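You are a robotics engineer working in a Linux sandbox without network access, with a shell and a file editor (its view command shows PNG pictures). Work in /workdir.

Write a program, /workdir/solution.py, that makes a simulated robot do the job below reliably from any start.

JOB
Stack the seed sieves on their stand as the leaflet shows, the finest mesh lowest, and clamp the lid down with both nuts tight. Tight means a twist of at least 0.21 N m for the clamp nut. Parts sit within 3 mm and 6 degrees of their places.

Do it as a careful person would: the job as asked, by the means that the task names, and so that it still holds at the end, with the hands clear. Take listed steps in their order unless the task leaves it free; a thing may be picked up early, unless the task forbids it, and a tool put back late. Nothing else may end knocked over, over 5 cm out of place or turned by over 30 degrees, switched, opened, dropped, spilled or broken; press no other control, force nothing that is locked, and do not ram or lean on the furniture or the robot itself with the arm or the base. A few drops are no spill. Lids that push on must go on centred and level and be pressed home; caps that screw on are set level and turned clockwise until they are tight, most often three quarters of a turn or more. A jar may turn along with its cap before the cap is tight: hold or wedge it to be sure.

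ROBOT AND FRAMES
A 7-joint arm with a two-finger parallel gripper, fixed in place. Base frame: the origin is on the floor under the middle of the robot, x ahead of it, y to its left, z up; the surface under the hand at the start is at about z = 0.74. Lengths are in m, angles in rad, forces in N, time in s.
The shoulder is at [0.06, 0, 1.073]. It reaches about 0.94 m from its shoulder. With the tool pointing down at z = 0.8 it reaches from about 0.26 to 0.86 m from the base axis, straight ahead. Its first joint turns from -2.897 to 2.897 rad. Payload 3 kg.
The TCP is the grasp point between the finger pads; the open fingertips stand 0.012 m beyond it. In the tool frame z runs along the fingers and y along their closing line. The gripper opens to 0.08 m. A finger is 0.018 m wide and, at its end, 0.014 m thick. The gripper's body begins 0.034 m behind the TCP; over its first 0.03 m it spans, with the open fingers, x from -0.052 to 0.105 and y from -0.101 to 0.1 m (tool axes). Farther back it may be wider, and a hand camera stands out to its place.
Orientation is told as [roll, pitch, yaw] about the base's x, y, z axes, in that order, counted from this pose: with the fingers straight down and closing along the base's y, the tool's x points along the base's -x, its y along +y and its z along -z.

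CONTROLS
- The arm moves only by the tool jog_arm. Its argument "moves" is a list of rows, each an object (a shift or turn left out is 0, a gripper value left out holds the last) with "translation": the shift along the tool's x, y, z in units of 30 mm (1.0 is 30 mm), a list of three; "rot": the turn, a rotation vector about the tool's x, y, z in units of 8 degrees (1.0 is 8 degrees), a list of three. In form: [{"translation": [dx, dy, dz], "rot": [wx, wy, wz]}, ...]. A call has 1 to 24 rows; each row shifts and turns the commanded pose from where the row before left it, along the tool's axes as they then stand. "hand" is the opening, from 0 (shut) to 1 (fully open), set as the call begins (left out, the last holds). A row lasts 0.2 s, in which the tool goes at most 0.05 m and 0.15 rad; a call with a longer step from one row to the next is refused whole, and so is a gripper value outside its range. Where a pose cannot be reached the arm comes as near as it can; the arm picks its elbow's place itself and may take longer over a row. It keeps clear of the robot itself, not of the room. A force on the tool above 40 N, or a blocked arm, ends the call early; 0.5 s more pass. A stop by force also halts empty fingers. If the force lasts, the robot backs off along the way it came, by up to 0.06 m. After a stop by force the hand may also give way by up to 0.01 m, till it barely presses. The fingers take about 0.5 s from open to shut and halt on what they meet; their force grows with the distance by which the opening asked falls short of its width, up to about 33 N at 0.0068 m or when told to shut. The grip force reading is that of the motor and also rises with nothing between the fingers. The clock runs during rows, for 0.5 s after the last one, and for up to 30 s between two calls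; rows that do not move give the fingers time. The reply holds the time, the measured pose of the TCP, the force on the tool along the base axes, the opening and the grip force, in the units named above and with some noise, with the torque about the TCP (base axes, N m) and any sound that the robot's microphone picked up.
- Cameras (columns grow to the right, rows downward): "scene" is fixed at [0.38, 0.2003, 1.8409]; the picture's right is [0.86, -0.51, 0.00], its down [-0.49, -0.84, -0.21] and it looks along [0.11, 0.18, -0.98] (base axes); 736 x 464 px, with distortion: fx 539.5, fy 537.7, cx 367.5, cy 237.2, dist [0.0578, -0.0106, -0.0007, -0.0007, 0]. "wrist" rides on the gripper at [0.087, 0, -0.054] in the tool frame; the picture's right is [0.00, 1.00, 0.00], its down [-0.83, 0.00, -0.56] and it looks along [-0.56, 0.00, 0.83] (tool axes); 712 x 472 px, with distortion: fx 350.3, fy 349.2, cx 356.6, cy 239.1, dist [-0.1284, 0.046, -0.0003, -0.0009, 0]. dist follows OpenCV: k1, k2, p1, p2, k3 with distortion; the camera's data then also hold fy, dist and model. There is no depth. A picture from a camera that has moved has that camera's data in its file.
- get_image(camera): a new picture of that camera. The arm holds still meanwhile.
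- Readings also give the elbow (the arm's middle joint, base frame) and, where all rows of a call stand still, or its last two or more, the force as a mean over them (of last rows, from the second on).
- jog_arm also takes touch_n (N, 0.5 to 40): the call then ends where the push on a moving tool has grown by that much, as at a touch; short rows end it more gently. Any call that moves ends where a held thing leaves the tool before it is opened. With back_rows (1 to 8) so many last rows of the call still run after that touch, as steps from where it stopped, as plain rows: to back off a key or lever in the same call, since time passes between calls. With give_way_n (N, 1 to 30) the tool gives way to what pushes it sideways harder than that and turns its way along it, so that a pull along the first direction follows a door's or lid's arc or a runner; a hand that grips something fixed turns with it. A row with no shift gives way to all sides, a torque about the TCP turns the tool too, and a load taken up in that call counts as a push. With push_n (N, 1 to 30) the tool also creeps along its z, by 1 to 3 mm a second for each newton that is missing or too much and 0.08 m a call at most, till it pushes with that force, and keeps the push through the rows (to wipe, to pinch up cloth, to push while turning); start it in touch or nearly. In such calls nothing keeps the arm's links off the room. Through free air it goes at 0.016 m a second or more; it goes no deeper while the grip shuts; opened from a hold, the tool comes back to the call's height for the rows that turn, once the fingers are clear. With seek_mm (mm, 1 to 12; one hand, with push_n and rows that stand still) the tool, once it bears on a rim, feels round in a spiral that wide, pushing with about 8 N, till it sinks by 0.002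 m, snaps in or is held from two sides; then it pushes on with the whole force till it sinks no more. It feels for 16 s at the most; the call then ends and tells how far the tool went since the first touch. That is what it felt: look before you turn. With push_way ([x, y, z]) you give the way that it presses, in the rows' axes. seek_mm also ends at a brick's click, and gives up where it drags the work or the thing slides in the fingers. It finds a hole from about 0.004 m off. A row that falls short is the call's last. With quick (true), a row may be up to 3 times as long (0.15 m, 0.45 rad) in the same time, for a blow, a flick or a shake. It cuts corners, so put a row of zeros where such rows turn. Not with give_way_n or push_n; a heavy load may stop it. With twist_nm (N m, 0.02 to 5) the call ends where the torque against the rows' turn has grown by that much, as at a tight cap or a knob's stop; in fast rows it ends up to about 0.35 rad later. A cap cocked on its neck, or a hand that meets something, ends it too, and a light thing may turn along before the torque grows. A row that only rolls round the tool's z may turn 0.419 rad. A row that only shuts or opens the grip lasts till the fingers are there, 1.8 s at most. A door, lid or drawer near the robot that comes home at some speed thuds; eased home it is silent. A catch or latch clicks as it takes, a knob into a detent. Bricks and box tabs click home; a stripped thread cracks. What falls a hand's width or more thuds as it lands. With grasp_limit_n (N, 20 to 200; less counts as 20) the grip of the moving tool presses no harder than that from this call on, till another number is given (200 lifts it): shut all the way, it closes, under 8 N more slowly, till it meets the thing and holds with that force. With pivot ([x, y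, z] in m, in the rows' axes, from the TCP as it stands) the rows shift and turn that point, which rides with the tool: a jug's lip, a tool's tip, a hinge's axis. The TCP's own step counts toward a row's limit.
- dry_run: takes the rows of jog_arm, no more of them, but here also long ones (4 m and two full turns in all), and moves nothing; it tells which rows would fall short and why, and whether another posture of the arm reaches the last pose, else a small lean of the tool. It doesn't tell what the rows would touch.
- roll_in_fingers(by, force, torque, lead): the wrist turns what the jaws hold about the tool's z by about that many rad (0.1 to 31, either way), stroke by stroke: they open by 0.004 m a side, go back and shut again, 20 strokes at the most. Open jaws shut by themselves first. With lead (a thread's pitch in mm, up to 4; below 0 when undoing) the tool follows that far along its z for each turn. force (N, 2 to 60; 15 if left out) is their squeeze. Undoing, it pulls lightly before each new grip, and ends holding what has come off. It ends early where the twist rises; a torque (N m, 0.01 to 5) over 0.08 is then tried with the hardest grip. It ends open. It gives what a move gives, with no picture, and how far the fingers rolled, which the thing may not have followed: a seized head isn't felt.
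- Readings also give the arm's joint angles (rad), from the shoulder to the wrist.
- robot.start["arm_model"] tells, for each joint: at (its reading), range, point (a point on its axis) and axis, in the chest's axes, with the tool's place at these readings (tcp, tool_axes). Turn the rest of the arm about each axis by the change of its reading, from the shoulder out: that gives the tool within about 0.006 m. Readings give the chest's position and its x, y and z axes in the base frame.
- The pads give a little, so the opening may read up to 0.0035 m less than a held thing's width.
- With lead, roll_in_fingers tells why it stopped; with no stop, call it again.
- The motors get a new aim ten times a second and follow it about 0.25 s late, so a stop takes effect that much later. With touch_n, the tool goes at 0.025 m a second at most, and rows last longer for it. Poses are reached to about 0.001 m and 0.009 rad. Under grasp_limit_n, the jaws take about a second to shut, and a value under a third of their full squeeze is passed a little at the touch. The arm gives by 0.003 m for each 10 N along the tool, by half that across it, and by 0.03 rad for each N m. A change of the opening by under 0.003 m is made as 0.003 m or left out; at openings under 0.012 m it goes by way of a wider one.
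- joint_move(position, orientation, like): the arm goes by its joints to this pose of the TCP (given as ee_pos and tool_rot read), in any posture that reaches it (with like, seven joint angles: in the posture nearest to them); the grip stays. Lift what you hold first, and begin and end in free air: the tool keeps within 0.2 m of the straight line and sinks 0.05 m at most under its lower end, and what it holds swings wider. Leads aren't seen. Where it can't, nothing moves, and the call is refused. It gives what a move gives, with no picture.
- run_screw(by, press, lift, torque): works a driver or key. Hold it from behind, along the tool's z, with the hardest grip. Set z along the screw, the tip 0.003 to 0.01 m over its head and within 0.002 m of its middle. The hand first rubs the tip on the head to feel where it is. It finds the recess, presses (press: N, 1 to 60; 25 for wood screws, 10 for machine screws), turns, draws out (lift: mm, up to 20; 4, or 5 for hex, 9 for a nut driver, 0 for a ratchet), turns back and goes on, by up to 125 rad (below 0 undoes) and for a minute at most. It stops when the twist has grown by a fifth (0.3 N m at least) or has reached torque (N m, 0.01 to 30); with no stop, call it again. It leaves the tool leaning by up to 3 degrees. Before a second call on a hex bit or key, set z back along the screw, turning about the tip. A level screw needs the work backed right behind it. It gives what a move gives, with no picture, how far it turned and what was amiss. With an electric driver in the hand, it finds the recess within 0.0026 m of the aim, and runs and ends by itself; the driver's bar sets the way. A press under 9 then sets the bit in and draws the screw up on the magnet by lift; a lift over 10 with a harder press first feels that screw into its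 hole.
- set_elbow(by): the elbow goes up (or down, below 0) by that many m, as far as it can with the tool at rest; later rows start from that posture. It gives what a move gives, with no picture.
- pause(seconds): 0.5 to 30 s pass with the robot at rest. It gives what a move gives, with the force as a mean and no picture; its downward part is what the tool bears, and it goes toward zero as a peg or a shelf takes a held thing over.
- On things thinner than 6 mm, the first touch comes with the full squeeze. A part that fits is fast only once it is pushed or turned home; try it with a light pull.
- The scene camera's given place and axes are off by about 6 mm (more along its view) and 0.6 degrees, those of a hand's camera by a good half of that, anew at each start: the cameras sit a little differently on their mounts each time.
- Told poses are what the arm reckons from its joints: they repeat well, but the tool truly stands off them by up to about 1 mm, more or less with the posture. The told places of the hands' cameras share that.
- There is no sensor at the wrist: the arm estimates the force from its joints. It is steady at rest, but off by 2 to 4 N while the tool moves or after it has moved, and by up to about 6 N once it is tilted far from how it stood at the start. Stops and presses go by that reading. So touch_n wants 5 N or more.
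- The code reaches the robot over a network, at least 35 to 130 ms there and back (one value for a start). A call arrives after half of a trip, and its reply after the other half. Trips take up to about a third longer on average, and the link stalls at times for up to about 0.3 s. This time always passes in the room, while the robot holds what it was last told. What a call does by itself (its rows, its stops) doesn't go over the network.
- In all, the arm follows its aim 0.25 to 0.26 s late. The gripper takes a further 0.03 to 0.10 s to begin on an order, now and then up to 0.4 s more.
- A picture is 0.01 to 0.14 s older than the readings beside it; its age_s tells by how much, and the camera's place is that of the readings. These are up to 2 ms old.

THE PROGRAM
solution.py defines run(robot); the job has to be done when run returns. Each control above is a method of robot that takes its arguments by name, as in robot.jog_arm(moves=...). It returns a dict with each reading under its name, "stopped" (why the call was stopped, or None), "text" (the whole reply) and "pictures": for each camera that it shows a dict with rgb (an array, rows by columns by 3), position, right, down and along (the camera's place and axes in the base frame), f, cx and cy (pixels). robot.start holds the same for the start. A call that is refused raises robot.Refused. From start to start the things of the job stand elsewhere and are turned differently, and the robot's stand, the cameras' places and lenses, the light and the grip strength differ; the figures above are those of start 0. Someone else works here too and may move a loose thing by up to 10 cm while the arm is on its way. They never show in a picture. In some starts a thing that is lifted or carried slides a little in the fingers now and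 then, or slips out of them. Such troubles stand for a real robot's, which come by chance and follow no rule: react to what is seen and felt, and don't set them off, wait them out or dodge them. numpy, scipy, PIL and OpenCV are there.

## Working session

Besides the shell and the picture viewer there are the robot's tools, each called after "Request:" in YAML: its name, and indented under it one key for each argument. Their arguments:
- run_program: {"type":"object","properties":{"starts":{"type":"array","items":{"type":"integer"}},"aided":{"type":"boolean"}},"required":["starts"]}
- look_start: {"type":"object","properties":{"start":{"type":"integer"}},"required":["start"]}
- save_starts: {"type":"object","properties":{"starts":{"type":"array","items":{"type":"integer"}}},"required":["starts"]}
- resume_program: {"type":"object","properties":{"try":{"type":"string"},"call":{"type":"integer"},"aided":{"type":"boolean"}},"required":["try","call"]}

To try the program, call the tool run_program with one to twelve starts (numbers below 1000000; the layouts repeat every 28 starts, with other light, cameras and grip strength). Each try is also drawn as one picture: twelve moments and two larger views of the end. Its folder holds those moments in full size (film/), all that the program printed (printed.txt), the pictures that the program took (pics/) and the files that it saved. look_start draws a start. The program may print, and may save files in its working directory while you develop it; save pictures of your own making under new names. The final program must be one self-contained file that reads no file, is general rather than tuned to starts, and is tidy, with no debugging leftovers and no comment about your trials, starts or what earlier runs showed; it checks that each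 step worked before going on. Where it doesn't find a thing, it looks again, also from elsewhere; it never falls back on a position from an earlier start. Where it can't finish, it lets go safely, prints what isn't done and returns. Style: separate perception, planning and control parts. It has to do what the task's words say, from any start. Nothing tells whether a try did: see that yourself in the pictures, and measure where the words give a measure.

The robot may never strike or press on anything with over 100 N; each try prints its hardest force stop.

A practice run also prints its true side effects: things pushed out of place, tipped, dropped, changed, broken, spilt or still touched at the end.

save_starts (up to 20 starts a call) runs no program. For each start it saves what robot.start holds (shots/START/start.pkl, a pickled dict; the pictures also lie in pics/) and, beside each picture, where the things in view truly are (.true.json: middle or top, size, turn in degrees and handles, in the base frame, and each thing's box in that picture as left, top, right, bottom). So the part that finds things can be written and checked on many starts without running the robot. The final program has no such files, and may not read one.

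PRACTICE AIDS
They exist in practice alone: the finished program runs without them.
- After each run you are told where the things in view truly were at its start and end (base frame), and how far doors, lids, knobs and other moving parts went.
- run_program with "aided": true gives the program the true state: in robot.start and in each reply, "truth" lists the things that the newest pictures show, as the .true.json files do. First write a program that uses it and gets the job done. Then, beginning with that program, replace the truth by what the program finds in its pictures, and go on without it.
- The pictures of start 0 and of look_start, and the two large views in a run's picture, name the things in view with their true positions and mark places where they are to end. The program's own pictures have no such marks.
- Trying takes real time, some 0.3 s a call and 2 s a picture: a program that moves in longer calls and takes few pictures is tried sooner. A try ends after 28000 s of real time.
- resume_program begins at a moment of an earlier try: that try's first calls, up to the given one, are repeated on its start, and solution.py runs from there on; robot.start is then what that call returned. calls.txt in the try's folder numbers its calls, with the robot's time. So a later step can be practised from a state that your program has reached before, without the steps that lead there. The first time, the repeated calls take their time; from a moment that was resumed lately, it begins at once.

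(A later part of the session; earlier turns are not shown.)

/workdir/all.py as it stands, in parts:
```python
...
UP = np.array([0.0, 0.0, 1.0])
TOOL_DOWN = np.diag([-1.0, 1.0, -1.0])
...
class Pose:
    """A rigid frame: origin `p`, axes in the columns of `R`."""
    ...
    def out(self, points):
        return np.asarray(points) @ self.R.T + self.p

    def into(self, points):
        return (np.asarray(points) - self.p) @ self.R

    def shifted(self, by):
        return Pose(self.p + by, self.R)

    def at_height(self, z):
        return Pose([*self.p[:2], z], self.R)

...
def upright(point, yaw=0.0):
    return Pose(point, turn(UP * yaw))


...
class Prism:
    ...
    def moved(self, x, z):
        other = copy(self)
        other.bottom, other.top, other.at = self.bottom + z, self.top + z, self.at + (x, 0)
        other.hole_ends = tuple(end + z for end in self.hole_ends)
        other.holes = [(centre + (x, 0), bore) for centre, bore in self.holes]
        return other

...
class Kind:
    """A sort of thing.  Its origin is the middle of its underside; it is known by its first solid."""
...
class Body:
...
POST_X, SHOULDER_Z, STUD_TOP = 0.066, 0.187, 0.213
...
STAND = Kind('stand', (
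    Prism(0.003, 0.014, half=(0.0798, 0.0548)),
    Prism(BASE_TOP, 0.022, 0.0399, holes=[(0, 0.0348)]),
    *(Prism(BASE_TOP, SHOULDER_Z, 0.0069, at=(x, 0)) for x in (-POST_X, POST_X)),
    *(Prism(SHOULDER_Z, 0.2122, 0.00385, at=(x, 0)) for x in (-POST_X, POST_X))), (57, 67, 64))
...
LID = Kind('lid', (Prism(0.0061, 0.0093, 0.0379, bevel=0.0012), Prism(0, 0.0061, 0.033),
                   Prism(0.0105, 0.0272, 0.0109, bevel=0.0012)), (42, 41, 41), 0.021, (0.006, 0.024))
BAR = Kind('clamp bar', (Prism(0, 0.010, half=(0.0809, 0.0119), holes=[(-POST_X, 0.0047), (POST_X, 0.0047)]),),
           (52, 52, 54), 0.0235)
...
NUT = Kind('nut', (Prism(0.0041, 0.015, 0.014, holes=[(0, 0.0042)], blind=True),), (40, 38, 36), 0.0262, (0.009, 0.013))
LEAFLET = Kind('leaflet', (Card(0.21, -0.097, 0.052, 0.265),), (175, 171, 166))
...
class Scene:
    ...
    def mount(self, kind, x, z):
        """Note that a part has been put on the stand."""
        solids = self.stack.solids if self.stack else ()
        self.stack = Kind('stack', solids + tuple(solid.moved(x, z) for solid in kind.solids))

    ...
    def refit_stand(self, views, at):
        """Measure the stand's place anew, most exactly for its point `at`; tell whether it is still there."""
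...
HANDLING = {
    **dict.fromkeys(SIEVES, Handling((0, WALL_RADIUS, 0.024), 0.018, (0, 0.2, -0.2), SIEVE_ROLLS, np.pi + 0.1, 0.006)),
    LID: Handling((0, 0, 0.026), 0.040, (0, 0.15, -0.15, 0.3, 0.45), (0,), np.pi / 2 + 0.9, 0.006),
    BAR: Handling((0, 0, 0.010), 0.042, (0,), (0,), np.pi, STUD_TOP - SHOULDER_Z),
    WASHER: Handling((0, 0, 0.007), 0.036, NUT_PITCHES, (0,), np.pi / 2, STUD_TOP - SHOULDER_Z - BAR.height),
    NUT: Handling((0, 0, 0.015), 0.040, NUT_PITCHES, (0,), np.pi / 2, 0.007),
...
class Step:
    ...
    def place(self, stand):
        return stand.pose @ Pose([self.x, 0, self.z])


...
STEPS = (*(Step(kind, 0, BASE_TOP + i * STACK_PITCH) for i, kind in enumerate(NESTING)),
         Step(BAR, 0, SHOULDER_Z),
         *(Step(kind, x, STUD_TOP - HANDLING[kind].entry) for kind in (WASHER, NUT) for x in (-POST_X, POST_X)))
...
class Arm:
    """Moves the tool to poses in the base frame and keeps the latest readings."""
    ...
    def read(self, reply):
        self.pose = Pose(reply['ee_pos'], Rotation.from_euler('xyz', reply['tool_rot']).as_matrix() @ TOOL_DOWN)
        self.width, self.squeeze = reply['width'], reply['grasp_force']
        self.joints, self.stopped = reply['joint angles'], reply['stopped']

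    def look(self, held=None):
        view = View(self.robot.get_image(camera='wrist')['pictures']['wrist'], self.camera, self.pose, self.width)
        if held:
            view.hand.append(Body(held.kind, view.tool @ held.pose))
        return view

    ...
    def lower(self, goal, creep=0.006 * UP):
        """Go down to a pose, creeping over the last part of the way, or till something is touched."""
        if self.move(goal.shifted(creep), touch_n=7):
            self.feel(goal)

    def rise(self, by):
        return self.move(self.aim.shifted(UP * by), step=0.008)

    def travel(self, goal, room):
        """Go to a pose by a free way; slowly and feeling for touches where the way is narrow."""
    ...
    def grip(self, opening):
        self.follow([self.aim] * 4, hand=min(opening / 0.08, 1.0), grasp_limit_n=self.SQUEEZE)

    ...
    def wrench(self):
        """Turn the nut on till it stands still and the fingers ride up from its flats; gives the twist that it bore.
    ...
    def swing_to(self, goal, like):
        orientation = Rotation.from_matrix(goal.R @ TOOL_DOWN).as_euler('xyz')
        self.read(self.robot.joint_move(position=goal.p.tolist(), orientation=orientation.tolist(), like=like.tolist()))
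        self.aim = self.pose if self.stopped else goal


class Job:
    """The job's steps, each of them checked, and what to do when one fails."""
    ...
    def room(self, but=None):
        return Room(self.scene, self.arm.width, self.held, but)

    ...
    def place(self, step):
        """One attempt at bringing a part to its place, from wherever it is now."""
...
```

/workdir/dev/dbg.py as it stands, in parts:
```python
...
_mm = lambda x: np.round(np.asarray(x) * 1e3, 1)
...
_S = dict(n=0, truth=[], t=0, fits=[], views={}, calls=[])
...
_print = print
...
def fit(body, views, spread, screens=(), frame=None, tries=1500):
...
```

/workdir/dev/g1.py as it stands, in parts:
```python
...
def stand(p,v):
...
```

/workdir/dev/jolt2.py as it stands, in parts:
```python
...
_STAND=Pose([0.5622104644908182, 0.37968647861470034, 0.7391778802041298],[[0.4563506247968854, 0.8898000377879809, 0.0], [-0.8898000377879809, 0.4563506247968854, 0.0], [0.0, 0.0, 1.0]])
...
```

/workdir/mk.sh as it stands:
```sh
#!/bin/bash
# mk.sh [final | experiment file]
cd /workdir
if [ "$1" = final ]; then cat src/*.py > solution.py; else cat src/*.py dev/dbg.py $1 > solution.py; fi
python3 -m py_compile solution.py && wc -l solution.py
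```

```bash
cd /workdir && cat src/g_control.py
```

```text
# ======================================================================================
# Control
# ======================================================================================

class Trouble(Exception):
    """A step did not go as planned; a fresh look and another attempt may mend it."""


class Arm:
    """Moves the tool to poses in the base frame and keeps the latest readings."""

    SQUEEZE = 30

    def __init__(self, robot):
        self.robot = robot
        self.read(robot.start)
        self.aim = self.pose
        self.camera = Camera(self.pose.inverse() @ told_eye(robot.start['pictures']['wrist']))

    def read(self, reply):
        self.pose = Pose(reply['ee_pos'], Rotation.from_euler('xyz', reply['tool_rot']).as_matrix() @ TOOL_DOWN)
        self.width, self.squeeze = reply['width'], reply['grasp_force']
        self.joints, self.stopped = reply['joint angles'], reply['stopped']

    def look(self, held=None):
        view = View(self.robot.get_image(camera='wrist')['pictures']['wrist'], self.camera, self.pose, self.width)
        if held:
            view.hand.append(Body(held.kind, view.tool @ held.pose))
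        return view

    def holds(self, kind):
        return abs(self.width - kind.grip) < 0.0025

    def follow(self, poses, **options):
        """Jog through the poses, a row for each; tell whether the last one was reached."""
        for first in range(0, len(poses), 24):
            path = [self.aim, *poses[first:first + 24]]
            steps = [a.inverse() @ b for a, b in zip(path, path[1:])]
            rows = [{'translation': (step.p / 0.03).tolist(), 'rot': (np.degrees(turn_vector(step.R)) / 8).tolist()}
                    for step in steps]
            self.read(self.robot.jog_arm(moves=rows, **options))
            self.aim = path[-1]
            if self.stopped or self.pose.apart(self.aim) > 0.008:
                self.stopped = self.stopped or 'the pose is out of reach'
                self.aim = self.aim_after_stop(path)
                return False
        return True

    def aim_after_stop(self, path):
        """After a stop the commanded pose is the measured one, or lies on the path as far along as the tool got."""
        passed = [a.towards(b, share) for a, b in zip(path, path[1:]) for share in np.linspace(0, 1, 21)]
        nearest = min(passed, key=self.pose.apart)
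        return self.pose if 'measured' in self.stopped or self.pose.apart(nearest) > 0.005 else nearest

    def move(self, goal, step=0.015, **options):
        """Go straight to a nearby pose; tell whether it was reached."""
        count = 1 + int(max(length(goal.p - self.aim.p) / step, length(turn_vector(goal.R.T @ self.aim.R)) / 0.08))
        return self.follow([self.aim.towards(goal, (i + 1) / count) for i in range(count)], **options)

    def feel(self, goal):
        """Creep to a pose till something is touched; tell whether something was."""
        return not self.move(goal, step=0.002, touch_n=6)

    def lower(self, goal, creep=0.006 * UP):
        """Go down to a pose, creeping over the last part of the way, or till something is touched."""
        if self.move(goal.shifted(creep), touch_n=7):
            self.feel(goal)

    def rise(self, by):
        return self.move(self.aim.shifted(UP * by), step=0.008)

    def travel(self, goal, room):
        """Go to a pose by a free way; slowly and feeling for touches where the way is narrow."""
        if abs(self.joints[2]) > 0.6:
            self.unwind()
        legs = choose_route(self.aim, goal, room)
        if legs is None:
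            raise Trouble('there is no free way for the arm')
        for start, end, gap in legs:
            options = {'touch_n': 12} if gap < NARROW else {}
            if not self.follow(stance_steps(start, end, 0.02 if room.held or gap < 0.025 else 0.04), **options):
                raise Trouble(f'the arm was stopped on its way ({self.stopped})')
            if abs(self.joints[2]) > 0.08 and room.gap(self.aim) > 0.02:
                self.settle()

    def grip(self, opening):
        self.follow([self.aim] * 4, hand=min(opening / 0.08, 1.0), grasp_limit_n=self.SQUEEZE)

    def screw(self, by):
        """Run the nut between the fingers down; gives how far it has sunk and whether it has begun to bind."""
        reply = self.robot.roll_in_fingers(by=by, force=20, torque=TIGHT, lead=1000 * THREAD_PITCH)
        self.read(reply)
        self.aim = self.pose
        return reply['fingers rolled'] * THREAD_PITCH / (2 * np.pi), bool(self.stopped)

    def wrench(self):
        """Turn the nut on till it stands still and the fingers ride up from its flats; gives the twist that it bore.

        The wrist's own torque reading is too rough for this.  Prising the fingers apart takes their squeeze
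        times the width of a flat, and their friction times the width of the nut.
        """
        opening, twist = self.width, 0.0
        self.grip(0)
        narrowest, squeeze = self.width, self.squeeze
        for _ in range(16):
            self.follow([self.aim @ Pose(R=turn([0, 0, angle])) for angle in (0.05, 0.1)])
            if self.width < narrowest + 0.0002:
                narrowest, squeeze = min(narrowest, self.width), self.squeeze
            elif self.width > narrowest + 0.001:
                twist = squeeze * (NUT_FLAT + LEAST_PAD_FRICTION * NUT.grip)
                break
        self.grip(opening)
        return twist

    def settle(self):
        """With the tool where it is, bring the elbow back up and make the robot's commanded pose equal the aim."""
        like = posture(self.robot.start['arm_model'], self.aim, self.joints)
        if abs(like - self.joints).max() < 1.0:
            with suppress(self.robot.Refused):
                self.swing_to(self.aim, like)

    def unwind(self):
        """High over everything, bring an elbow that has swung far out back up."""
        self.move(self.aim.at_height(1.15))
        goal = tool_pose(bearing(self.aim.p), 0.45, 1.2)
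        self.swing_to(goal, posture(self.robot.start['arm_model'], goal, self.robot.start['arm_model']['at']))

    def swing_to(self, goal, like):
        orientation = Rotation.from_matrix(goal.R @ TOOL_DOWN).as_euler('xyz')
        self.read(self.robot.joint_move(position=goal.p.tolist(), orientation=orientation.tolist(), like=like.tolist()))
        self.aim = self.pose if self.stopped else goal


class Job:
    """The job's steps, each of them checked, and what to do when one fails."""

    ATTEMPTS = 8
    LOOK_HEIGHT = 1.06
    # Places to look from: bearing from the stand, distance from the shoulder, roll.
    OUTLOOKS = ((-0.2, 0.64, -1.2), (0, 0.44, 0), (0.2, 0.64, 1.5))

    def __init__(self, robot):
        self.arm, self.scene = Arm(robot), Scene()
        self.ahead = bearing(self.arm.pose.p)
        self.troubles = (Trouble, robot.Refused)
        left, right = STEPS[-2:]
        self.to_do = [(self.place, step) for step in STEPS[:-1]]
        self.to_do += [(self.tighten, left), (self.place, right), (self.tighten, right), (self.tighten, left)]
        self.nut_heights, self.snug = {left: left.z, right: right.z}, set()
        self.held = None    # the part in the fingers, with its pose in the tool frame
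        self.grasps = []    # the tool poses with which the present part has been tried
        self.last_seen = None
        self.attempt = 0    # at the present step

    def loose_kinds(self):
        return [step.kind for action, step in self.to_do if action == self.place]

    # ---- looking ----

    def room(self, but=None):
        return Room(self.scene, self.arm.width, self.held, but)

    def look_from(self, angle, distance, roll):
        self.arm.travel(tool_pose(angle, distance, self.LOOK_HEIGHT, roll), self.room())
        return self.arm.look(self.held)

    def look_round(self, outlooks):
        ahead = bearing(self.scene.stand.pose.p)
        return [self.look_from(ahead + angle, distance, roll) for angle, distance, roll in outlooks]

    def survey(self, _):
        """One attempt at finding the stand, calibrating the camera, and finding everything else."""
        arm, scene = self.arm, self.scene
        views, scene.stand = [arm.look()], None
        arm.move(arm.aim.at_height(1.12), step=0.03, hand=1.0)
        for angle in (0, 0.3, -0.3, 0.8, -0.8, 1.4, -1.4):
            if angle:
                views.append(self.look_from(self.ahead + angle, 0.42 + 0.03 * self.attempt, 0))
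            balance(arm.camera, views)
            if scene.find_stand(views[-1:]):
                break
        else:
            raise Trouble('the stand is nowhere to be seen')
        views = views[-1:] + self.look_round((*self.OUTLOOKS, (0, min(distance_out(scene.stand.pose.p), 0.64), 1.5)))
        balance(arm.camera, views)
        if not calibrate(arm.camera, views) or not scene.find_stand(views[1:]):
            raise Trouble('the stand cannot be made out')
        if not scene.find_surroundings(views[1:]):
            raise Trouble('the leaflet or a tray cannot be made out')
        scene.find_parts(self.loose_kinds(), views[1:])

    def rescan(self):
        """Look over the table anew."""
        self.arm.travel(tool_pose(bearing(self.arm.aim.p), 0.5, self.LOOK_HEIGHT), self.room())
        if not self.held:
            self.arm.grip(0.08)
        views = self.look_round(self.OUTLOOKS)
        if not self.scene.find_stand(views):
            raise Trouble('the stand cannot be made out')
        self.scene.find_parts(self.loose_kinds()[bool(self.held):], views)

    def comb(self, kind):
        """Look for a part from close by, first where it was last seen and then farther and farther from there."""
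        scene = self.scene
        near = scene.usual_place(kind) if self.last_seen is None else self.last_seen
        for tool in close_outlooks(near, scene, self.arm.camera):
            with suppress(Trouble):
                self.arm.travel(tool, self.room())
                search = kind, [self.arm.look()], tool.p, 0.3
                scene.loose += (scene.detect(*search) or scene.detect_fallen(*search))[:1]
            if scene.lying(kind) or self.arm.stopped:
                break
        if not scene.lying(kind):
            raise Trouble(f'no {kind.name} is to be seen')

    # ---- taking a part ----

    def plan_grasp(self, part, failed):
        how = HANDLING[part.kind]
        grasp = choose_grasp(part, how, self.scene, failed) or choose_grasp(part, how.stretched(), self.scene, failed)
        if grasp is None:
            self.drag(part)
            raise Trouble(f'the {part.kind.name} lay where the fingers cannot get round it')
        self.grasps.append(grasp[0])
        return grasp

    def drag(self, part):
        """Draw a part that is hemmed in or stands on edge into the open, if the fingertips can reach it."""
        arm, plan = self.arm, choose_drag(part, self.scene)
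        if plan:
            tool, shift = plan
            arm.grip(0)
            arm.travel(tool.shifted(UP * APPROACH), self.room(part))
            arm.lower(tool.shifted(UP * -0.008), creep=0.02 * UP)
            arm.rise(-0.0025)
            arm.move(arm.aim.shifted(shift), step=0.002, touch_n=15)
            arm.rise(0.04)

    def fetch(self, kind):
        """Take a part from the table."""
        arm, scene, how = self.arm, self.scene, HANDLING[kind]
        if not scene.lying(kind):
            self.comb(kind)
        part, views, failed = scene.lying(kind)[0], [], list(self.grasps)
        self.last_seen = part.pose.p
        for height in (FIRST_LOOK, 0.005):
            tool, _ = self.plan_grasp(part, failed)
            arm.travel(tool.shifted(part.axis * APPROACH + UP * height), self.room(part))
            if not views:
                arm.grip(0.06)
            views.append(arm.look())
            if not scene.track_part(part, views):
                if scene.is_refuted(part, 0.025):
                    self.drag(part)
                scene.refuted.append(part)
                raise Trouble(f'the {kind.name} does not lie where it was seen')
        tool, hold = self.plan_grasp(part, failed)
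        arm.grip(how.opening)
        arm.travel(tool.shifted(part.axis * APPROACH), self.room(part))
        arm.lower(tool, creep=0.006 * part.axis)
        if arm.pose.p[2] > tool.p[2] + 0.003:
            raise Trouble(f'the fingers met something above the {kind.name}')
        if hold.p[2] - kind.height > FINGERTIP - 0.003:   # so flat a part needs the fingertips right on the ground
            arm.feel(tool.shifted(UP * -0.005))
        arm.grip(0)
        if not arm.holds(kind):
            raise Trouble(f'the fingers did not shut on the {kind.name}')
        scene.loose.remove(part)
        slack = (tool.p - arm.pose.p) @ arm.pose.R * (1, 0, 1)
        self.held = Body(kind, hold.shifted(slack))
        arm.rise(0.05)
        self.check_hold()

    def check_hold(self):
        """See how the part now lies in the fingers; gives the view."""
        arm, kind = self.arm, self.held.kind
        view = arm.look()
        if not arm.holds(kind):
            raise Trouble(f'the {kind.name} has left the fingers')
        self.held = in_hand(self.held, view, self.scene.screens())
        if self.held.match < Scene.GOOD_MATCH:
            raise Trouble(f'the {kind.name} does not lie in the fingers as it should')
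        view.hand.append(Body(kind, view.tool @ self.held.pose))
        return view

    def park(self):
        """Set the held part down where it is easily taken again."""
        tool = choose_parking(self.held, self.grasps[-1], self.scene)
        self.last_seen = (tool @ self.held.pose).p
        self.arm.travel(tool.shifted(UP * 0.05), self.room())
        self.arm.lower(tool.shifted(UP * -0.004), creep=0.02 * UP)
        self.let_go(self.held.kind)

    def let_go(self, kind):
        self.arm.grip(max(self.arm.width + 0.006, HANDLING[kind].opening))
        self.held = None
        self.arm.rise(0.04)

    def back_off(self, kind):
        """After a failed step, lift the hand clear, with the part only if it is properly held."""
        self.arm.follow([self.arm.aim] * 2)
        if self.held:
            self.last_seen = (self.arm.pose @ self.held.pose).p
        if self.held and self.arm.holds(kind):
            self.arm.rise(0.03)
        else:
            self.let_go(kind)

    # ---- putting a part on the stand ----

    def install(self, step):
        """Put the held part in its place and let go of it."""
        arm, scene, how = self.arm, self.scene, HANDLING[step.kind]
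        yaw = choose_placing(step, self.held, scene)
        if yaw is None:
            self.park()
            raise Trouble(f'{step} had to be set down for a straighter grip')

        def over(height):
            return tool_at_place(step.place(scene.stand), self.held, yaw).shifted(UP * height)

        def seated():
            """How high the part stays when the fingertips come to rest before it does."""
            return max(0, FINGERTIP - self.held.pose.p[2]) if step.kind is WASHER else 0

        def home():
            return arm.holds(step.kind) and arm.pose.p[2] < over(seated() + 0.003).p[2]

        views = []
        for pause in range(2):
            arm.travel(pauses(step.kind, over(0), scene.stand)[pause], self.room())
            views.append(self.check_hold())
            if step.kind is BAR and len(views) > 1:
                break
            if not scene.refit_stand(views, (step.x, 0, step.z + how.entry)):
                raise Trouble('the stand is no longer where it was')
        for offset in SEARCH_PATTERN @ unit(over(0).R.T[:2] * (1, 1, 0)):
            arm.move(over(how.entry + 0.003).shifted(offset), step=0.004)
            arm.feel(over(seated() - 0.004).shifted(offset))
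            if not home():
                self.check_hold()
            if home():
                break
        else:
            raise Trouble(f'{step} does not go home')
        self.let_go(step.kind)
        if not scene.shows_in_place(step, [arm.look()], self.tolerance(step)):
            raise Trouble(f'{step} does not sit in its place')

    def inspect(self, step):
        """Look at the step's place from two sides; tell whether its part sits there.

        A sieve or lid that lies askew on the stack counts as loose, so that it is lifted and put on again.
        """
        scene, views = self.scene, []
        for turned in (-0.6, 0.6):
            over = scene.stand.pose @ upright([step.x, 0, STUD_TOP + 0.045], np.pi / 2 + turned)
            self.arm.travel(over @ Pose(R=TOOL_DOWN), self.room())
            views.append(self.arm.look())
        if not scene.refit_stand(views, (step.x, 0, step.z)):
            raise Trouble('the stand is no longer where it was')
        if scene.shows_in_place(step, views, self.tolerance(step)):
            return True
        place = step.place(scene.stand)
        askew = Body(step.kind, place)
        if step.kind in NESTING and scene.track_part(askew, views) and askew.middle[2] > place.p[2]:
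            scene.loose.append(askew)
        return False

    def tolerance(self, step):
        """Nesting parts have play; on the first attempts they are kept well inside what the job allows."""
        return 0.002 if step.kind in NESTING and self.attempt < 3 else ALLOWED_OFFSET

    def place(self, step):
        """One attempt at bringing a part to its place, from wherever it is now."""
        if self.attempt:
            self.back_off(step.kind)
            if self.held and self.attempt % 2 == 0:
                self.park()
            self.rescan()
        missing = len(self.scene.lying(step.kind)) < self.loose_kinds().count(step.kind)
        if self.held or not (self.grasps and missing and self.inspect(step)):
            if not self.held:
                self.fetch(step.kind)
            self.install(step)
        self.scene.mount(step.kind, step.x, step.z)
        self.grasps, self.scene.refuted, self.last_seen = [], [], None

    # ---- tightening ----

    def straddle(self, step, z):
        """Bring the open fingers down round a nut that stands at this height on its stud."""
        arm, scene, how = self.arm, self.scene, HANDLING[NUT]
        hold = upright([step.x, 0, z], how.facing) @ Pose(how.point, TOOL_DOWN)
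        arm.travel((scene.stand.pose @ hold).shifted(UP * 0.04), self.room())
        arm.grip(how.opening)
        if not scene.refit_stand([arm.look()], (step.x, 0, z)):
            raise Trouble('the stand is no longer where it was')
        tool = scene.stand.pose @ hold
        arm.lower(tool)
        if arm.pose.p[2] > tool.p[2] + 0.003:
            raise Trouble(f'the fingers met something above {step}')

    def tighten(self, step):
        """One attempt at running a nut down its stud till it is tight."""
        arm = self.arm
        if self.attempt:
            self.back_off(NUT)
            self.rescan()
        for _ in range(8):
            self.straddle(step, max(self.nut_heights[step], NUT_SEAT + 0.001))
            if step in self.snug:
                twist = arm.wrench()
                self.snug.remove(step)
            else:
                twist, (sunk, binds) = 0.0, arm.screw(18)
                self.nut_heights[step] -= sunk
                if binds or self.nut_heights[step] < NUT_SEAT - 0.002:
                    self.snug.add(step)
            arm.rise(0.04)
            if twist >= TIGHT:
                break
        else:
            raise Trouble(f'{step} does not come tight')
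        self.snug.add(step)
        if not self.scene.shows_in_place(replace(step, z=NUT_SEAT + 0.001), [arm.look()], ALLOWED_OFFSET):
            raise Trouble(f'{step} binds above its washer')
        print(f'{str(step).capitalize()} bears a twist of more than {twist:.2f} N m.')

    # ---- the whole job ----

    def persist(self, action, step):
        """Do a step, with fresh attempts if it fails."""
        for attempt in range(self.ATTEMPTS):
            self.attempt = attempt
            try:
                return action(step)
            except self.troubles as trouble:
                print(f'Attempt {attempt + 1} to {action.__name__} {step}: {trouble}.')
        raise Trouble(f'all attempts to {action.__name__} {step} have failed')

    def retire(self):
        """Set down what is still held and take the hand clear."""
        with suppress(*self.troubles):
            if self.to_do:
                self.back_off(self.to_do[0][1].kind)
            if self.held:
                self.park()
            self.arm.travel(tool_pose(bearing(self.arm.aim.p), 0.4, 1.1), self.room())

    def run(self):
        try:
            self.persist(self.survey, 'the table')
            while self.to_do:
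                self.persist(*self.to_do[0])
                self.to_do.pop(0)
            print('The sieves are stacked and the lid is clamped down with both nuts tight.')
        except self.troubles as trouble:
            undone = ', '.join(f'{action.__name__} {step}' for action, step in self.to_do)
            print(f'Stopping, as {trouble}.  Not done: {undone}.')
        self.retire()


def run(robot):
    Job(robot).run()
```

```bash
cd /workdir && ./mk.sh final && diff solution.py runs/036_start124/solution.py && echo same; grep -n "NUT" src/b_shapes.py src/f_plan.py | head -40; cat dev/t37.py; cat dev/t36.py; cat dev/jolt2.py; cat dev/ed.py
```

```text
1709 solution.py
same
src/b_shapes.py:231:NUT = Kind('nut', (Prism(0.0041, 0.015, 0.014, holes=[(0, 0.0042)], blind=True),), (40, 38, 36), 0.0262, (0.009, 0.013))
src/f_plan.py:36:NUT_PITCHES = (0, 0.1, -0.1, 0.2, -0.2, -0.28, 0.3, 0.4, 0.5, 0.58, 0.66, 0.74)
src/f_plan.py:41:    WASHER: Handling((0, 0, 0.007), 0.036, NUT_PITCHES, (0,), np.pi / 2, STUD_TOP - SHOULDER_Z - BAR.height),
src/f_plan.py:42:    NUT: Handling((0, 0, 0.015), 0.040, NUT_PITCHES, (0,), np.pi / 2, 0.007),
src/f_plan.py:63:         *(Step(kind, x, STUD_TOP - HANDLING[kind].entry) for kind in (WASHER, NUT) for x in (-POST_X, POST_X)))
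src/f_plan.py:64:NUT_SEAT = SHOULDER_Z + BAR.height + WASHER.height
src/f_plan.py:65:THREAD_PITCH, NUT_FLAT, LEAST_PAD_FRICTION = 0.00125, 0.0107, 0.2
from up import *
out={}
for name in sys.argv[2:]:
    R=Run(name); sc=R.sc; G=R.groups(); o=[]
    for i in range(8): sc.mount(STEPS[i].kind,0,STEPS[i].z)
    bar=Kind('s',tuple(x.moved(0,SHOULDER_Z) for x in BAR.solids))
    C=[l.split()[-1] for l in open(R.dir+'/calls.txt')]; k=0; pre=[]
    for c in C:
        if c=='get_image': k+=1
        if 'roll' in c: pre.append(k-1)
    assert k==len(R.ns),(k,len(R.ns))
    def meas(n):
        v=R.view(n,.037); sc.refit_stand([v],(-POST_X,0,.2)); sc.refit_stand([v],(-POST_X,0,.2)); place=STEPS[6].place(sc.stand)
        f=fit(Body(LID,place),[v],[.0015,.0015,.0003,0,0,0],[sc.stand,Body(bar,sc.stand.pose)])
        return sc.stand.pose,place.into(f.pose.p)[:2],(sc.stand.pose.into(v.tool.p)-(-POST_X,0,0))
    for i in pre[:3]:
        a,b=meas(R.ns[i]),meas(R.ns[i+1]); d=a[0].into(b[0].out((-POST_X,0,0)))-(-POST_X,0,0)
        o.append('t(%4.1f,%4.1f) s(%4.1f,%4.1f) L(%4.1f,%4.1f)'%(*mm(a[2][:2]),*mm(d[:2]),*mm(b[1]-a[1])))
    print(name[4:],' | '.join(o))
from up import *
for name in sys.argv[1:]:
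    R=Run(name); sc=R.sc; G=R.groups(); o=[]
    for i in range(7): sc.mount(STEPS[i].kind,0,STEPS[i].z)
    lidstack=sc.stack; sc.mount(BAR,0,SHOULDER_Z); full=sc.stack; bar=Kind('s',tuple(x.moved(0,SHOULDER_Z) for x in BAR.solids))
    for n in R.ns:
        q=sc.stand.pose.into(R.tool[n].p)
        if n<G[6][-1] or length(q[:2])>.1 or q[2]>.3: continue
        if G[6][-1]<n<G[-1][-1]: continue
        v=R.view(n,.03); on=n>=G[-1][-1]; sc.stack=full if on else lidstack
        sc.refit_stand([v],(0,0,.18)); place=STEPS[6].place(sc.stand)
        f=fit(Body(LID,place),[v],[.0015,.0015,.0003,0,0,0],[sc.stand]+[Body(bar,sc.stand.pose)]*on)
        o.append('%d%s(%.1f,%.1f)'%(n,'LMR'[int(round(q[0]/.066))+1],*mm(place.into(f.pose.p)[:2])))
    print(name,' '.join(o)); print('  rolls at',[l.split()[0] for l in open(R.dir+'/calls.txt') if 'roll' in l])

_TOLD=Pose([0.08546000000000001, 5.9999999999992006e-05, -0.05339000000000001],[[0.00034906582204335956, -0.826786035833564, -0.5625164256301074], [0.9999998781530369, 0.0004849580416659838, -9.224754147529879e-05], [0.0003490658433102922, -0.5625163248887254, 0.826786104374474]])
_MOUNT=Pose([0.09124709744379245, -0.0008859736423533771, -0.05912271474120723],[[0.004803081803941646, -0.8262900263760352, -0.5632243981901658], [0.9999805559920559, 0.0062088552939245, -0.0005811658600953499], [0.0039771903402374895, -0.5632106554633254, 0.8263037816260842]])
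_GAINS=[1.0867586135864258, 1.1184934377670288, 1.1542812585830688]
_STAND=Pose([0.5622104644908182, 0.37968647861470034, 0.7391778802041298],[[0.4563506247968854, 0.8898000377879809, 0.0], [-0.8898000377879809, 0.4563506247968854, 0.0], [0.0, 0.0, 1.0]])
_LEAF=Pose([0.8750097331462634, 0.48952150721443083, 0.74],[[0.6080201716640818, 0.7939215772666596, 0.0], [-0.7939215772666596, 0.6080201716640818, 0.0], [0.0, 0.0, 1.0]])
CYCLES = 45
MODES = [dict(by=14.8, force=20, torque=.21, lead=3.0), dict(by=-14.8, force=20)]
def experiment(robot):
    robot.start = {**robot.start, 'pictures': robot.get_image(camera='wrist')['pictures']}
    job = Job(robot); arm, sc = job.arm, job.scene
    if 'arm_model' not in robot.start: Arm.settle = lambda s: None
    arm.swing_to(arm.pose.shifted(UP * 0.001), np.array(arm.joints))
    arm.camera.told_mount, arm.camera.mount, arm.camera.gains = _TOLD, _MOUNT, np.float32(_GAINS)
    sc.stand, sc.leaflet = Body(STAND, _STAND), Body(LEAFLET, _LEAF)
    for s in STEPS[:-1]: sc.mount(s.kind, s.x, s.z)
    step = STEPS[-2]; how = HANDLING[NUT]; z = [step.z - .0034]
    bar = Kind('s', tuple(x.moved(0, SHOULDER_Z) for x in BAR.solids))
    def hold(): return upright([step.x, 0, z[0]], how.facing) @ Pose(how.point, TOOL_DOWN)
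    def lid():
        arm.travel((sc.stand.pose @ hold()).at_height(1.0), job.room()); arm.grip(how.opening)
        v = arm.look(); sc.refit_stand([v], (step.x, 0, z[0])); place = STEPS[6].place(sc.stand)
        f = fit(Body(LID, place), [v], [.0015, .0015, .0003, 0, 0, 0], [sc.stand, Body(bar, sc.stand.pose)])
        T = _S['truth']; T = T['things'] if isinstance(T, dict) else T
        z[0] = max(x['centre'][2] for x in T if x['name'] == 'clamp nut') - .7475
        return _mm(place.into(f.pose.p)[:2]), _mm(sc.stand.pose.out((step.x, 0, 0)) @ _STAND.R)[:2]
    arm.rise(0.04); a = lid(); _print('start', a[0]); rec = []
    for c in range(CYCLES):
        if c == 33: MODES[0]['lead'] = 1.25; _print('control from here, lid', a[0])
        for i, mode in enumerate(MODES):
            arm.lower(sc.stand.pose @ hold()); t, p = _S['t'], arm.pose.p
            r = robot.roll_in_fingers(**mode); arm.read(r); arm.aim = arm.pose; t = _S['t'] - t; p = _mm((arm.pose.p - p) @ _STAND.R)
            if arm.width < .03: arm.grip(.04)
            arm.rise(0.04); b = lid(); rec.append([*(b[0] - a[0]), *(b[1] - a[1]), *p, t, r['fingers rolled'], z[0] * 1e3]); a = b
            if length(rec[-1][:2]) > .35 or r['stopped'] and c < 3: _print(c, i, np.round(rec[-1], 1), 'lid', a[0], str(r['stopped'])[:60])
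        if not .1995 < z[0] < .2055: break
    rec = np.reshape(rec, (-1, len(MODES), 10)); _print(len(rec), rec[:33].mean(0).round(2), rec[:33].std(0).round(2), rec[33:].mean(0).round(2), sep='\n')
class F:
    def __init__(s,n): s.n='/workdir/src/'+n; s.s=open(s.n).read()
    def rep(s,a,b):
        assert s.s.count(a)==1,(s.s.count(a),a); s.s=s.s.replace(a,b); s.save(); return s
    def cut(s,a,b,new):
        assert s.s.count(a)==1,(s.s.count(a),a); i=s.s.index(a); j=s.s.index(b,i+1) if b else len(s.s); s.s=s.s[:i]+new+s.s[j:]; s.save(); return s
    def save(s): open(s.n,'w').write(s.s)
```

```bash
cd /workdir && sed -n 1,252p src/b_shapes.py
```

```text
# ======================================================================================
# Shapes of the things
# ======================================================================================

def line(start, end, count):
    """Edge samples along a straight line: rows of a point and the edge's direction."""
    start, span = np.array(start, float), np.subtract(end, start)
    steps = (np.arange(count)[:, None] + 0.5) / count
    return np.hstack([start + steps * span, np.tile(unit(span), (count, 1))])


def circle(centre, radius, z):
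    """Edge samples round a level circle."""
    angle = np.linspace(0, 2 * np.pi, int(20 + 1800 * radius), endpoint=False)
    cos, sin, zero = np.cos(angle), np.sin(angle), 0 * angle
    return np.column_stack([centre[0] + radius * cos, centre[1] + radius * sin, zero + z, -sin, cos, zero])


class Prism:
    """An upright solid, round (`radius`) or oblong (`half`), with holes given as (x, radius).

    The upper edges of a `rounded` one show only where they are part of its outline; a `bevel` shows two edges.
    """

    SKIN = 0.0001

    def __init__(self, bottom, top, radius=None, half=None, at=(0, 0), holes=(), blind=False, rounded=False, bevel=0.0):
        self.bottom, self.top, self.radius, self.rounded, self.bevel = bottom, top, radius, rounded, bevel
        self.hole_ends = (top,) if blind else (bottom, top)
        self.at = np.array(at, float)
        self.half = np.array(half or (radius, radius))
        self.holes = [(self.at + (x, 0), bore) for x, bore in holes]

    def moved(self, x, z):
        other = copy(self)
        other.bottom, other.top, other.at = self.bottom + z, self.top + z, self.at + (x, 0)
        other.hole_ends = tuple(end + z for end in self.hole_ends)
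        other.holes = [(centre + (x, 0), bore) for centre, bore in self.holes]
        return other

    def border(self, grown):
        """Points round the top face, so far outside its edge."""
        return self.outline(self.top, grown)[:, :3]

    def outline(self, z, grown=0.0):
        if self.radius:
            return circle(self.at, self.radius + grown, z)
        corners = self.at + (self.half + grown) * [(1, 1), (-1, 1), (-1, -1), (1, -1)]
        return np.vstack([line([*a, z], [*b, z], int(np.clip(length(b - a) / 0.004, 2, 50)))
                          for a, b in zip(corners, np.roll(corners, -1, 0))])

    def edges(self, eye):
        level = np.vstack([self.outline(self.bottom), self.outline(self.top, -self.bevel)]
                          + [circle(*hole, z) * (1, 1, 1, -1, -1, 1) for hole in self.holes for z in self.hole_ends])
        crease = (level[:, 2] > self.top - self.SKIN) & (np.cross(eye - level[:, :3], level[:, 3:])[:, 2] > 0)
        parts = [level[~crease] if self.rounded else level]
        if self.bevel:
            parts.append(self.outline(self.top - self.bevel))
        away = eye[:2] - self.at
        count = int((self.top - self.bottom) / 0.003)
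        if self.radius and count and length(away) > self.radius:
            for side in (-1, 1):
                angle = np.arctan2(away[1], away[0]) + side * np.arccos(self.radius / length(away))
                foot = self.at + self.radius * heading(angle)[:2]
                parts.append(line([*foot, self.bottom], [*foot, self.top], count))
        return np.vstack(parts)

    def hides(self, eye, points):
        """Which of the points does this solid screen from the eye?"""
        rays = eye - points + 1e-12
        low = (np.r_[self.at - self.half, self.bottom] + self.SKIN - points) / rays
        high = (np.r_[self.at + self.half, self.top - self.bevel] - self.SKIN - points) / rays
        enter, leave = np.minimum(low, high).max(1).clip(0, None), np.maximum(low, high).min(1).clip(None, 1)
        flat, way = points[:, :2], rays[:, :2]
        if self.radius:
            speed = (way ** 2).sum(1)
            nearest = ((self.at - flat) * way).sum(1) / speed
            miss = length(flat + nearest[:, None] * way - self.at)
            chord = np.sqrt(((self.radius - self.SKIN) ** 2 - miss ** 2).clip(0, None) / speed)
            enter, leave = np.maximum(enter, nearest - chord), np.minimum(leave, nearest + chord)
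        hidden = enter < leave
        for centre, bore in self.holes:
            hidden &= np.maximum(*(length(flat + t[:, None] * way - centre) for t in (enter, leave))) > bore + self.SKIN
        return hidden

    def distance(self, points):
        """How far the points are from this solid; below zero within it."""
        flat = points[:, :2] - self.at
        beside = length(flat) - self.radius if self.radius else abs(flat) - self.half
        beyond = np.column_stack([beside, np.maximum(self.bottom - points[:, 2], points[:, 2] - self.top)])
        return length(beyond.clip(0, None)) + beyond.max(1).clip(None, 0)

    def surface(self):
        levels = np.linspace(self.bottom, self.top, 2 + int((self.top - self.bottom) / 0.015))
        return np.vstack([self.outline(z)[::3 if self.radius else 1, :3] for z in levels])


class Wire:
    """Straight edges that hide nothing, given as pairs of ends."""

    def __init__(self, *segments):
        self.samples = np.vstack([line(*segment, 20) for segment in segments])

    def edges(self, eye):
        return self.samples

    def hides(self, eye, points):
        return np.zeros(len(points), bool)


class Card(Wire):
    """A card that leans back, from its foot at y = `foot` to its top at y = `crest`."""

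    def __init__(self, half_width, foot, crest, height):
        self.corner = np.array([-half_width, foot, 0.005])
        across, upward = np.array([2 * half_width, 0, 0]), np.array([0, crest - foot, height - 0.005])
        self.axes = np.array([across, upward, unit(np.cross(across, upward))])
        corners = self.corner + [(0, 0, 0), (1, 0, 0), (1, 1, 0), (0, 1, 0)] @ self.axes
        super().__init__(*zip(corners, np.roll(corners, -1, 0)))

    def hides(self, eye, points):
        eye, points = ((x - self.corner) @ np.linalg.inv(self.axes) for x in (eye, points))
        meet = points + (points[:, 2:] / (points[:, 2:] - eye[2] + 1e-12)) * (eye - points)
        return (points[:, 2] < -0.001) & (eye[2] > 0) & (abs(meet[:, :2] - 0.5) < 0.51).all(1)

    def border(self, grown):
        return self.samples[:, :3] + grown * np.cross(self.samples[:, 3:], self.axes[2])

    def surface(self):
        return self.corner + list(product(np.linspace(0, 1, 18), np.linspace(0, 1, 13), [0])) @ self.axes


@dataclass(frozen=True, eq=False)
class Kind:
    """A sort of thing.  Its origin is the middle of its underside; it is known by its first solid."""
    name: str
    solids: tuple
    colour: tuple = None   # in a picture that is balanced on the table's wood
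    grip: float = 0.0      # width of the place by which it is held
    patch: tuple = None    # radius and height of a ring on which a round thing shows its colour

    @cached_property
    def surface(self):
        return np.vstack([solid.surface() for solid in self.solids])

    @cached_property
    def bounds(self):
        return self.surface.min(0), self.surface.max(0)

    @property
    def height(self):
        return self.bounds[1][2]

    @cached_property
    def radius(self):
        return length(self.surface[:, :2]).max()


@dataclass(eq=False)
class Body:
    kind: Kind
    pose: Pose
    match: float = 0.0     # how well its edges agree with the pictures, up to 1

    def hides(self, eye, points):
        eye, points = self.pose.into(eye), self.pose.into(points)
        return np.any([solid.hides(eye, points) for solid in self.kind.solids], 0)

    def gap(self, points, enough=0.05):
        """The distance to the nearest of the points, up to `enough`."""
        local = self.pose.into(points)
        low, high = self.kind.bounds
        local = local[((local > low - enough) & (local < high + enough)).all(1)]
        return min(solid.distance(local).min(initial=enough) for solid in self.kind.solids)

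    def covers(self, point):
        """Is the point within its outline, seen from above?"""
        solid, local = self.kind.solids[0], self.pose.into(point)[:2]
        return length(local) < solid.radius if solid.radius else (abs(local) < solid.half).all()

    @property
    def axis(self):
        return self.pose.R[:, 2]

    @property
    def middle(self):
        return self.pose.out(UP * self.kind.height / 2)

    @property
    def surface(self):
        return self.pose.out(self.kind.surface)


TABLE_Z = 0.740
WOOD = (165, 143, 112)
TRAY_HALF, TRAY_FLOOR, TRAY_RIM, RISER_TOP = (0.165, 0.120), 0.005, 0.009, 0.013
POST_X, SHOULDER_Z, STUD_TOP = 0.066, 0.187, 0.213
BASE_TOP, STACK_PITCH, WALL_RADIUS, SIEVE_FLOOR = 0.016, 0.024, 0.0365, 0.007


def sieve_kind(name, colour):
    wall = Prism(0.0063, 0.0299, 0.0379, holes=[(0, 0.0355)], blind=True, rounded=True)
    return Kind(name, (wall, Prism(0, SIEVE_FLOOR, 0.0317)), colour, 0.0036, (WALL_RADIUS, 0.025))


def tray_kind(name, fittings=()):
    x, y = TRAY_HALF
    floor = Prism(0, TRAY_FLOOR, half=(x - 0.006, y - 0.006))
    rims = [Prism(0, TRAY_RIM, half=(x, 0.003), at=(0, side * (y - 0.003))) for side in (-1, 1)]
    rims += [Prism(0, TRAY_RIM, half=(0.003, y), at=(side * (x - 0.003), 0)) for side in (-1, 1)]
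    return Kind(name, (floor, *rims, *fittings), (111, 113, 115))


STAND = Kind('stand', (
    Prism(0.003, 0.014, half=(0.0798, 0.0548)),
    Prism(BASE_TOP, 0.022, 0.0399, holes=[(0, 0.0348)]),
    *(Prism(BASE_TOP, SHOULDER_Z, 0.0069, at=(x, 0)) for x in (-POST_X, POST_X)),
    *(Prism(SHOULDER_Z, 0.2122, 0.00385, at=(x, 0)) for x in (-POST_X, POST_X))), (57, 67, 64))
# In the leaflet's order: the pan, then the meshes from the finest to the coarsest.
SIEVES = (sieve_kind('catch pan', (101, 100, 101)),
          sieve_kind('blue sieve', (38, 55, 92)),
          sieve_kind('green sieve', (42, 75, 50)),
          sieve_kind('yellow sieve', (140, 119, 49)),
          sieve_kind('orange sieve', (132, 73, 35)),
          sieve_kind('red sieve', (101, 38, 34)))
LID = Kind('lid', (Prism(0.0061, 0.0093, 0.0379, bevel=0.0012), Prism(0, 0.0061, 0.033),
                   Prism(0.0105, 0.0272, 0.0109, bevel=0.0012)), (42, 41, 41), 0.021, (0.006, 0.024))
BAR = Kind('clamp bar', (Prism(0, 0.010, half=(0.0809, 0.0119), holes=[(-POST_X, 0.0047), (POST_X, 0.0047)]),),
           (52, 52, 54), 0.0235)
WASHER = Kind('washer', (Prism(0, 0.002, 0.011, holes=[(0, 0.0042)]),), (120, 113, 106), 0.021, (0.0075, 0.002))
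NUT = Kind('nut', (Prism(0.0041, 0.015, 0.014, holes=[(0, 0.0042)], blind=True),), (40, 38, 36), 0.0262, (0.009, 0.013))
LEAFLET = Kind('leaflet', (Card(0.21, -0.097, 0.052, 0.265),), (175, 171, 166))
SIEVE_TRAY = tray_kind('sieve tray')
PARTS_TRAY = tray_kind('parts tray', (
    *(Prism(TRAY_FLOOR, RISER_TOP, half=(0.004, 0.020), at=(x, -0.075)) for x in (0.0, 0.1)),
    *(Prism(TRAY_FLOOR, RISER_TOP, half=(0.0035, 0.015), at=(x, 0.005)) for x in (0.06, 0.12)),
    *(Prism(TRAY_FLOOR, RISER_TOP, 0.003, at=(x, 0.075)) for x in (0.06, 0.12))))
PADS = Kind('edges of the open finger pads', tuple(Wire(*np.array([
    [(8.93, 42.0, 8.95), (8.93, 47.0, 8.95)], [(8.93, 49.21, 6.9), (8.93, 49.26, -4.3)],
    [(6.9, 47.88, -6.32), (-5.8, 47.88, -6.32)], [(-7.85, 41.0, -6.32), (-7.85, 47.0, -6.32)],
]) * (1, side, 1) / 1000) for side in (-1, 1)))


def fingers(opening):
    """The two fingers in the tool frame, as far as they screen the camera."""
    solids = []
    for side in (-1, 1):
        solids += [Prism(-0.008, 0.0128, half=(0.0098, 0.0078), at=(0, side * (opening / 2 + 0.0072))),
                   Prism(-0.045, -0.005, half=(0.012, 0.013), at=(0, side * (opening / 2 + 0.019)))]
    return Kind('fingers', tuple(solids))
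```

```bash
cd /workdir && for r in 040 041 042; do echo == $r; tail -n 14 runs/${r}_start115/printed.txt | cut -c1-220; done; grep -n "roll_in" runs/036_start124/calls.txt; cat runs/036_start124/printed.txt | head
```

```text
== 040
2.601 [-0.003, -0.002, -0.007] 0.757
after [('stand', 0.562, 0.38), ('sieve', 0.562, 0.381), ('e lid', 0.562, 0.381)]
== 041
14 0 [  0.1  -0.4  -0.1   0.1   0.3   0.1  -1.3  60.   14.8 200.5] lid [-1.   2.8] None
20 2 [  0.1  -0.5  -0.2   0.   -0.1  -0.5  -1.6  59.6  14.1 200.5] lid [-0.9  2.2] None
21 2 [  0.   -0.5   0.2   0.1  -0.7  -0.5  -1.5  58.6  14.8 200.5] lid [-0.9  1.6] None
23 0 [  0.4   1.9   0.1   0.3  -0.    0.6  -1.6  60.2  14.8 200.5] lid [-0.6  3.2] None
24 3 [  0.2   0.4   0.    0.2  -0.1  -0.3   2.1  50.7 -14.8 203.5] lid [-0.5  3.3] None
25
[[ -0.01   0.03   0.02   0.07  -0.24  -0.08  -1.85  59.78  14.8  200.5 ]
 [  0.02   0.03  -0.12  -0.14  -0.    -0.12   2.12  50.72 -14.8  203.5 ]
 [ -0.02   0.01   0.02   0.1   -0.15  -0.27  -1.77  58.77  14.75 200.5 ]
 [ -0.     0.05  -0.12  -0.07  -0.16  -0.36   2.04  50.74 -14.8  203.5 ]]
[[0.13 0.41 0.14 0.23 0.39 0.37 0.78 0.31 0.   0.  ]
 [0.09 0.14 0.17 0.17 0.36 0.36 0.41 3.11 0.   0.  ]
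 [0.08 0.51 0.15 0.21 0.42 0.45 0.59 1.93 0.18 0.  ]
 [0.09 0.17 0.18 0.24 0.41 0.39 0.36 0.18 0.   0.  ]]
== 042
9 1 [ -0.2  -0.3  -0.1   0.2  -0.   -0.3   2.5  51.1 -14.8 203.5] lid [-0.7  2.2] None
14 0 [  0.1   1.2  -0.1   0.1  -0.7   0.6  -2.1  59.8  14.8 200.5] lid [-0.7  3.1] None
16 0 [  1.   -2.5   0.1   0.2  -0.2   0.4  -2.3  59.6  14.8 200.5] lid [0.4 1. ] None
24 1 [  0.1   0.4  -0.1  -0.3   0.4   0.4   1.   50.5 -14.8 203.5] lid [0.1 1.6] None
26 0 [ -0.2   1.    0.   -0.1  -0.4   0.2  -3.   59.5  14.8 200.5] lid [0.  2.7] None
control from here, lid [0.2 2.2]
43 0 [ -0.2  -0.3  -0.1   0.   -0.4   0.6  -2.5  59.8  14.8 200.5] lid [0.  1.5] None
45
[[  0.01   0.07   0.02  -0.05  -0.15  -0.03  -2.    59.77  14.8  200.5 ]
 [  0.    -0.01  -0.13   0.02  -0.06  -0.07   1.98  50.8  -14.8  203.5 ]]
[[0.19 0.59 0.15 0.2  0.44 0.37 0.59 0.36 0.   0.  ]
 [0.1  0.17 0.16 0.22 0.44 0.36 0.52 0.3  0.   0.  ]]
[[ -0.05  -0.07   0.03  -0.11   0.08   0.07  -1.86  59.67  14.8  200.5 ]
 [  0.04  -0.01  -0.1    0.12  -0.01  -0.1    2.19  50.73 -14.8  203.5 ]]
349:349 631.1 s roll_in_fingers
359:359 704.4 s roll_in_fingers
369:369 741.9 s roll_in_fingers
426:426 877.7 s roll_in_fingers
436:436 953.9 s roll_in_fingers
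446:446 993.5 s roll_in_fingers
Attempt 1 to place the right washer: the washer does not lie where it was seen.
The left nut bears a twist of more than 0.48 N m.
The right nut bears a twist of more than 0.44 N m.
The left nut bears a twist of more than 0.45 N m.
The sieves are stacked and the lid is clamped down with both nuts tight.
```

```bash
cd /workdir && sed -n '1,5p' dev/jolt2.py > dev/jolt3.py && cat >> dev/jolt3.py <<'EOF'
def experiment(robot):
    robot.start = {**robot.start, 'pictures': robot.get_image(camera='wrist')['pictures']}
    job = Job(robot); arm, sc = job.arm, job.scene
    if 'arm_model' not in robot.start: Arm.settle = lambda s: None
    arm.swing_to(arm.pose.shifted(UP * 0.001), np.array(arm.joints))
    arm.camera.told_mount, arm.camera.mount, arm.camera.gains = _TOLD, _MOUNT, np.float32(_GAINS)
    sc.stand, sc.leaflet = Body(STAND, _STAND), Body(LEAFLET, _LEAF)
    for s in STEPS[:-1]: sc.mount(s.kind, s.x, s.z)
    step = STEPS[-2]; how = HANDLING[NUT]; z = [step.z - .0034]
    bar = Kind('s', tuple(x.moved(0, SHOULDER_Z) for x in BAR.solids))
    def hold(): return upright([step.x, 0, z[0]], how.facing) @ Pose(how.point, TOOL_DOWN)
    def lid():
        arm.travel((sc.stand.pose @ hold()).at_height(1.0), job.room()); arm.grip(how.opening)
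        v = arm.look(); sc.refit_stand([v], (step.x, 0, z[0])); place = STEPS[6].place(sc.stand)
        f = fit(Body(LID, place), [v], [.0015, .0015, .0003, 0, 0, 0], [sc.stand, Body(bar, sc.stand.pose)])
        T = _S['truth']; T = T['things'] if isinstance(T, dict) else T
        z[0] = max(x['centre'][2] for x in T if x['name'] == 'clamp nut') - .7475
        return _mm(place.into(f.pose.p)[:2]), _mm(sc.stand.pose.out((step.x, 0, 0)) @ _STAND.R)[:2], z[0]
    arm.rise(0.04); _print('start', lid())
    for c in range(3):
        arm.lower(sc.stand.pose @ hold()); t, p = _S['t'], arm.pose.p
        r = robot.roll_in_fingers(by=18, force=20); arm.read(r); arm.aim = arm.pose
        _print(round(_S['t'] - t, 1), _mm((arm.pose.p - p) @ _STAND.R), r['fingers rolled'], r['stopped'], r['width'], '|', r['text'][-300:].replace('\n', ' / '))
        if arm.width < .03: arm.grip(.04)
        arm.rise(0.04); _print(lid())
    arm.lower(sc.stand.pose @ hold()); _print('twist', arm.wrench()); arm.rise(0.04); _print(lid())
EOF
./mk.sh dev/jolt3.py; tail -25 dev/dbg.py
```

```text
1833 solution.py
_trace(Arm, 'wrench', lambda s, r, *a: f"{r:.2f} " + ' '.join(f"{c[3]['width']*1e3:.1f}/{c[3]['torque'][2]}" for c in _S['calls'][-18:] if c[3].get('width', 1) < .03))
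_mi = match_in
def match_in(*a):
    r = _mi(*a)
    if _sys._getframe(1).f_code.co_name == 'track_part': _p('    match_in', round(float(r), 2))
    return r
_ff = fit_fallen
def fit_fallen(*a):
    r = _ff(*a); _p('    fit_fallen', r.kind.name, round(r.match, 2), _mm(r.middle), _true(r)); return r
_fe = Arm.feel
def _feel(s, goal, *a, **k):
    e = s.pose.p - s.aim.p; r = _fe(s, goal, *a, **k); _p('  feel: before', _mm(e), 'end-goal', _mm(s.pose.p - goal.p), _mm(turn_vector(s.pose.R @ goal.R.T)).round(), 'j3', s.joints[2], r); return r
Arm.feel = _feel
_cg = choose_grasp
def choose_grasp(*a, **k):
    r = _cg(*a, **k); _p('  grasp', r and (stance(r[0]).round(3), 'z', float(_mm(r[1].inverse().p[2])))); return r
_run = run
def run(robot):
    t = _time.process_time()
    try: globals().get('experiment', _run)(_Spy(robot))
    except Exception: print(_tb.format_exc()[-900:])
    _p('END cpu', round(_time.process_time() - t), 'pics', len(_S['views']))
    c = _S.pop('cam', None) or Camera(Pose()); _S['told'] = (c.told_mount.p.tolist(), c.told_mount.R.tolist()); _S['mount'] = (c.mount.p.tolist(), c.mount.R.tolist()); _S['gains'] = c.gains.tolist()
    _S['text'] = '\n'.join(_L); open('log.txt', 'w').write(_S['text'] + '\n')
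    _pk.dump(_S, open('log.pkl', 'wb'))
```

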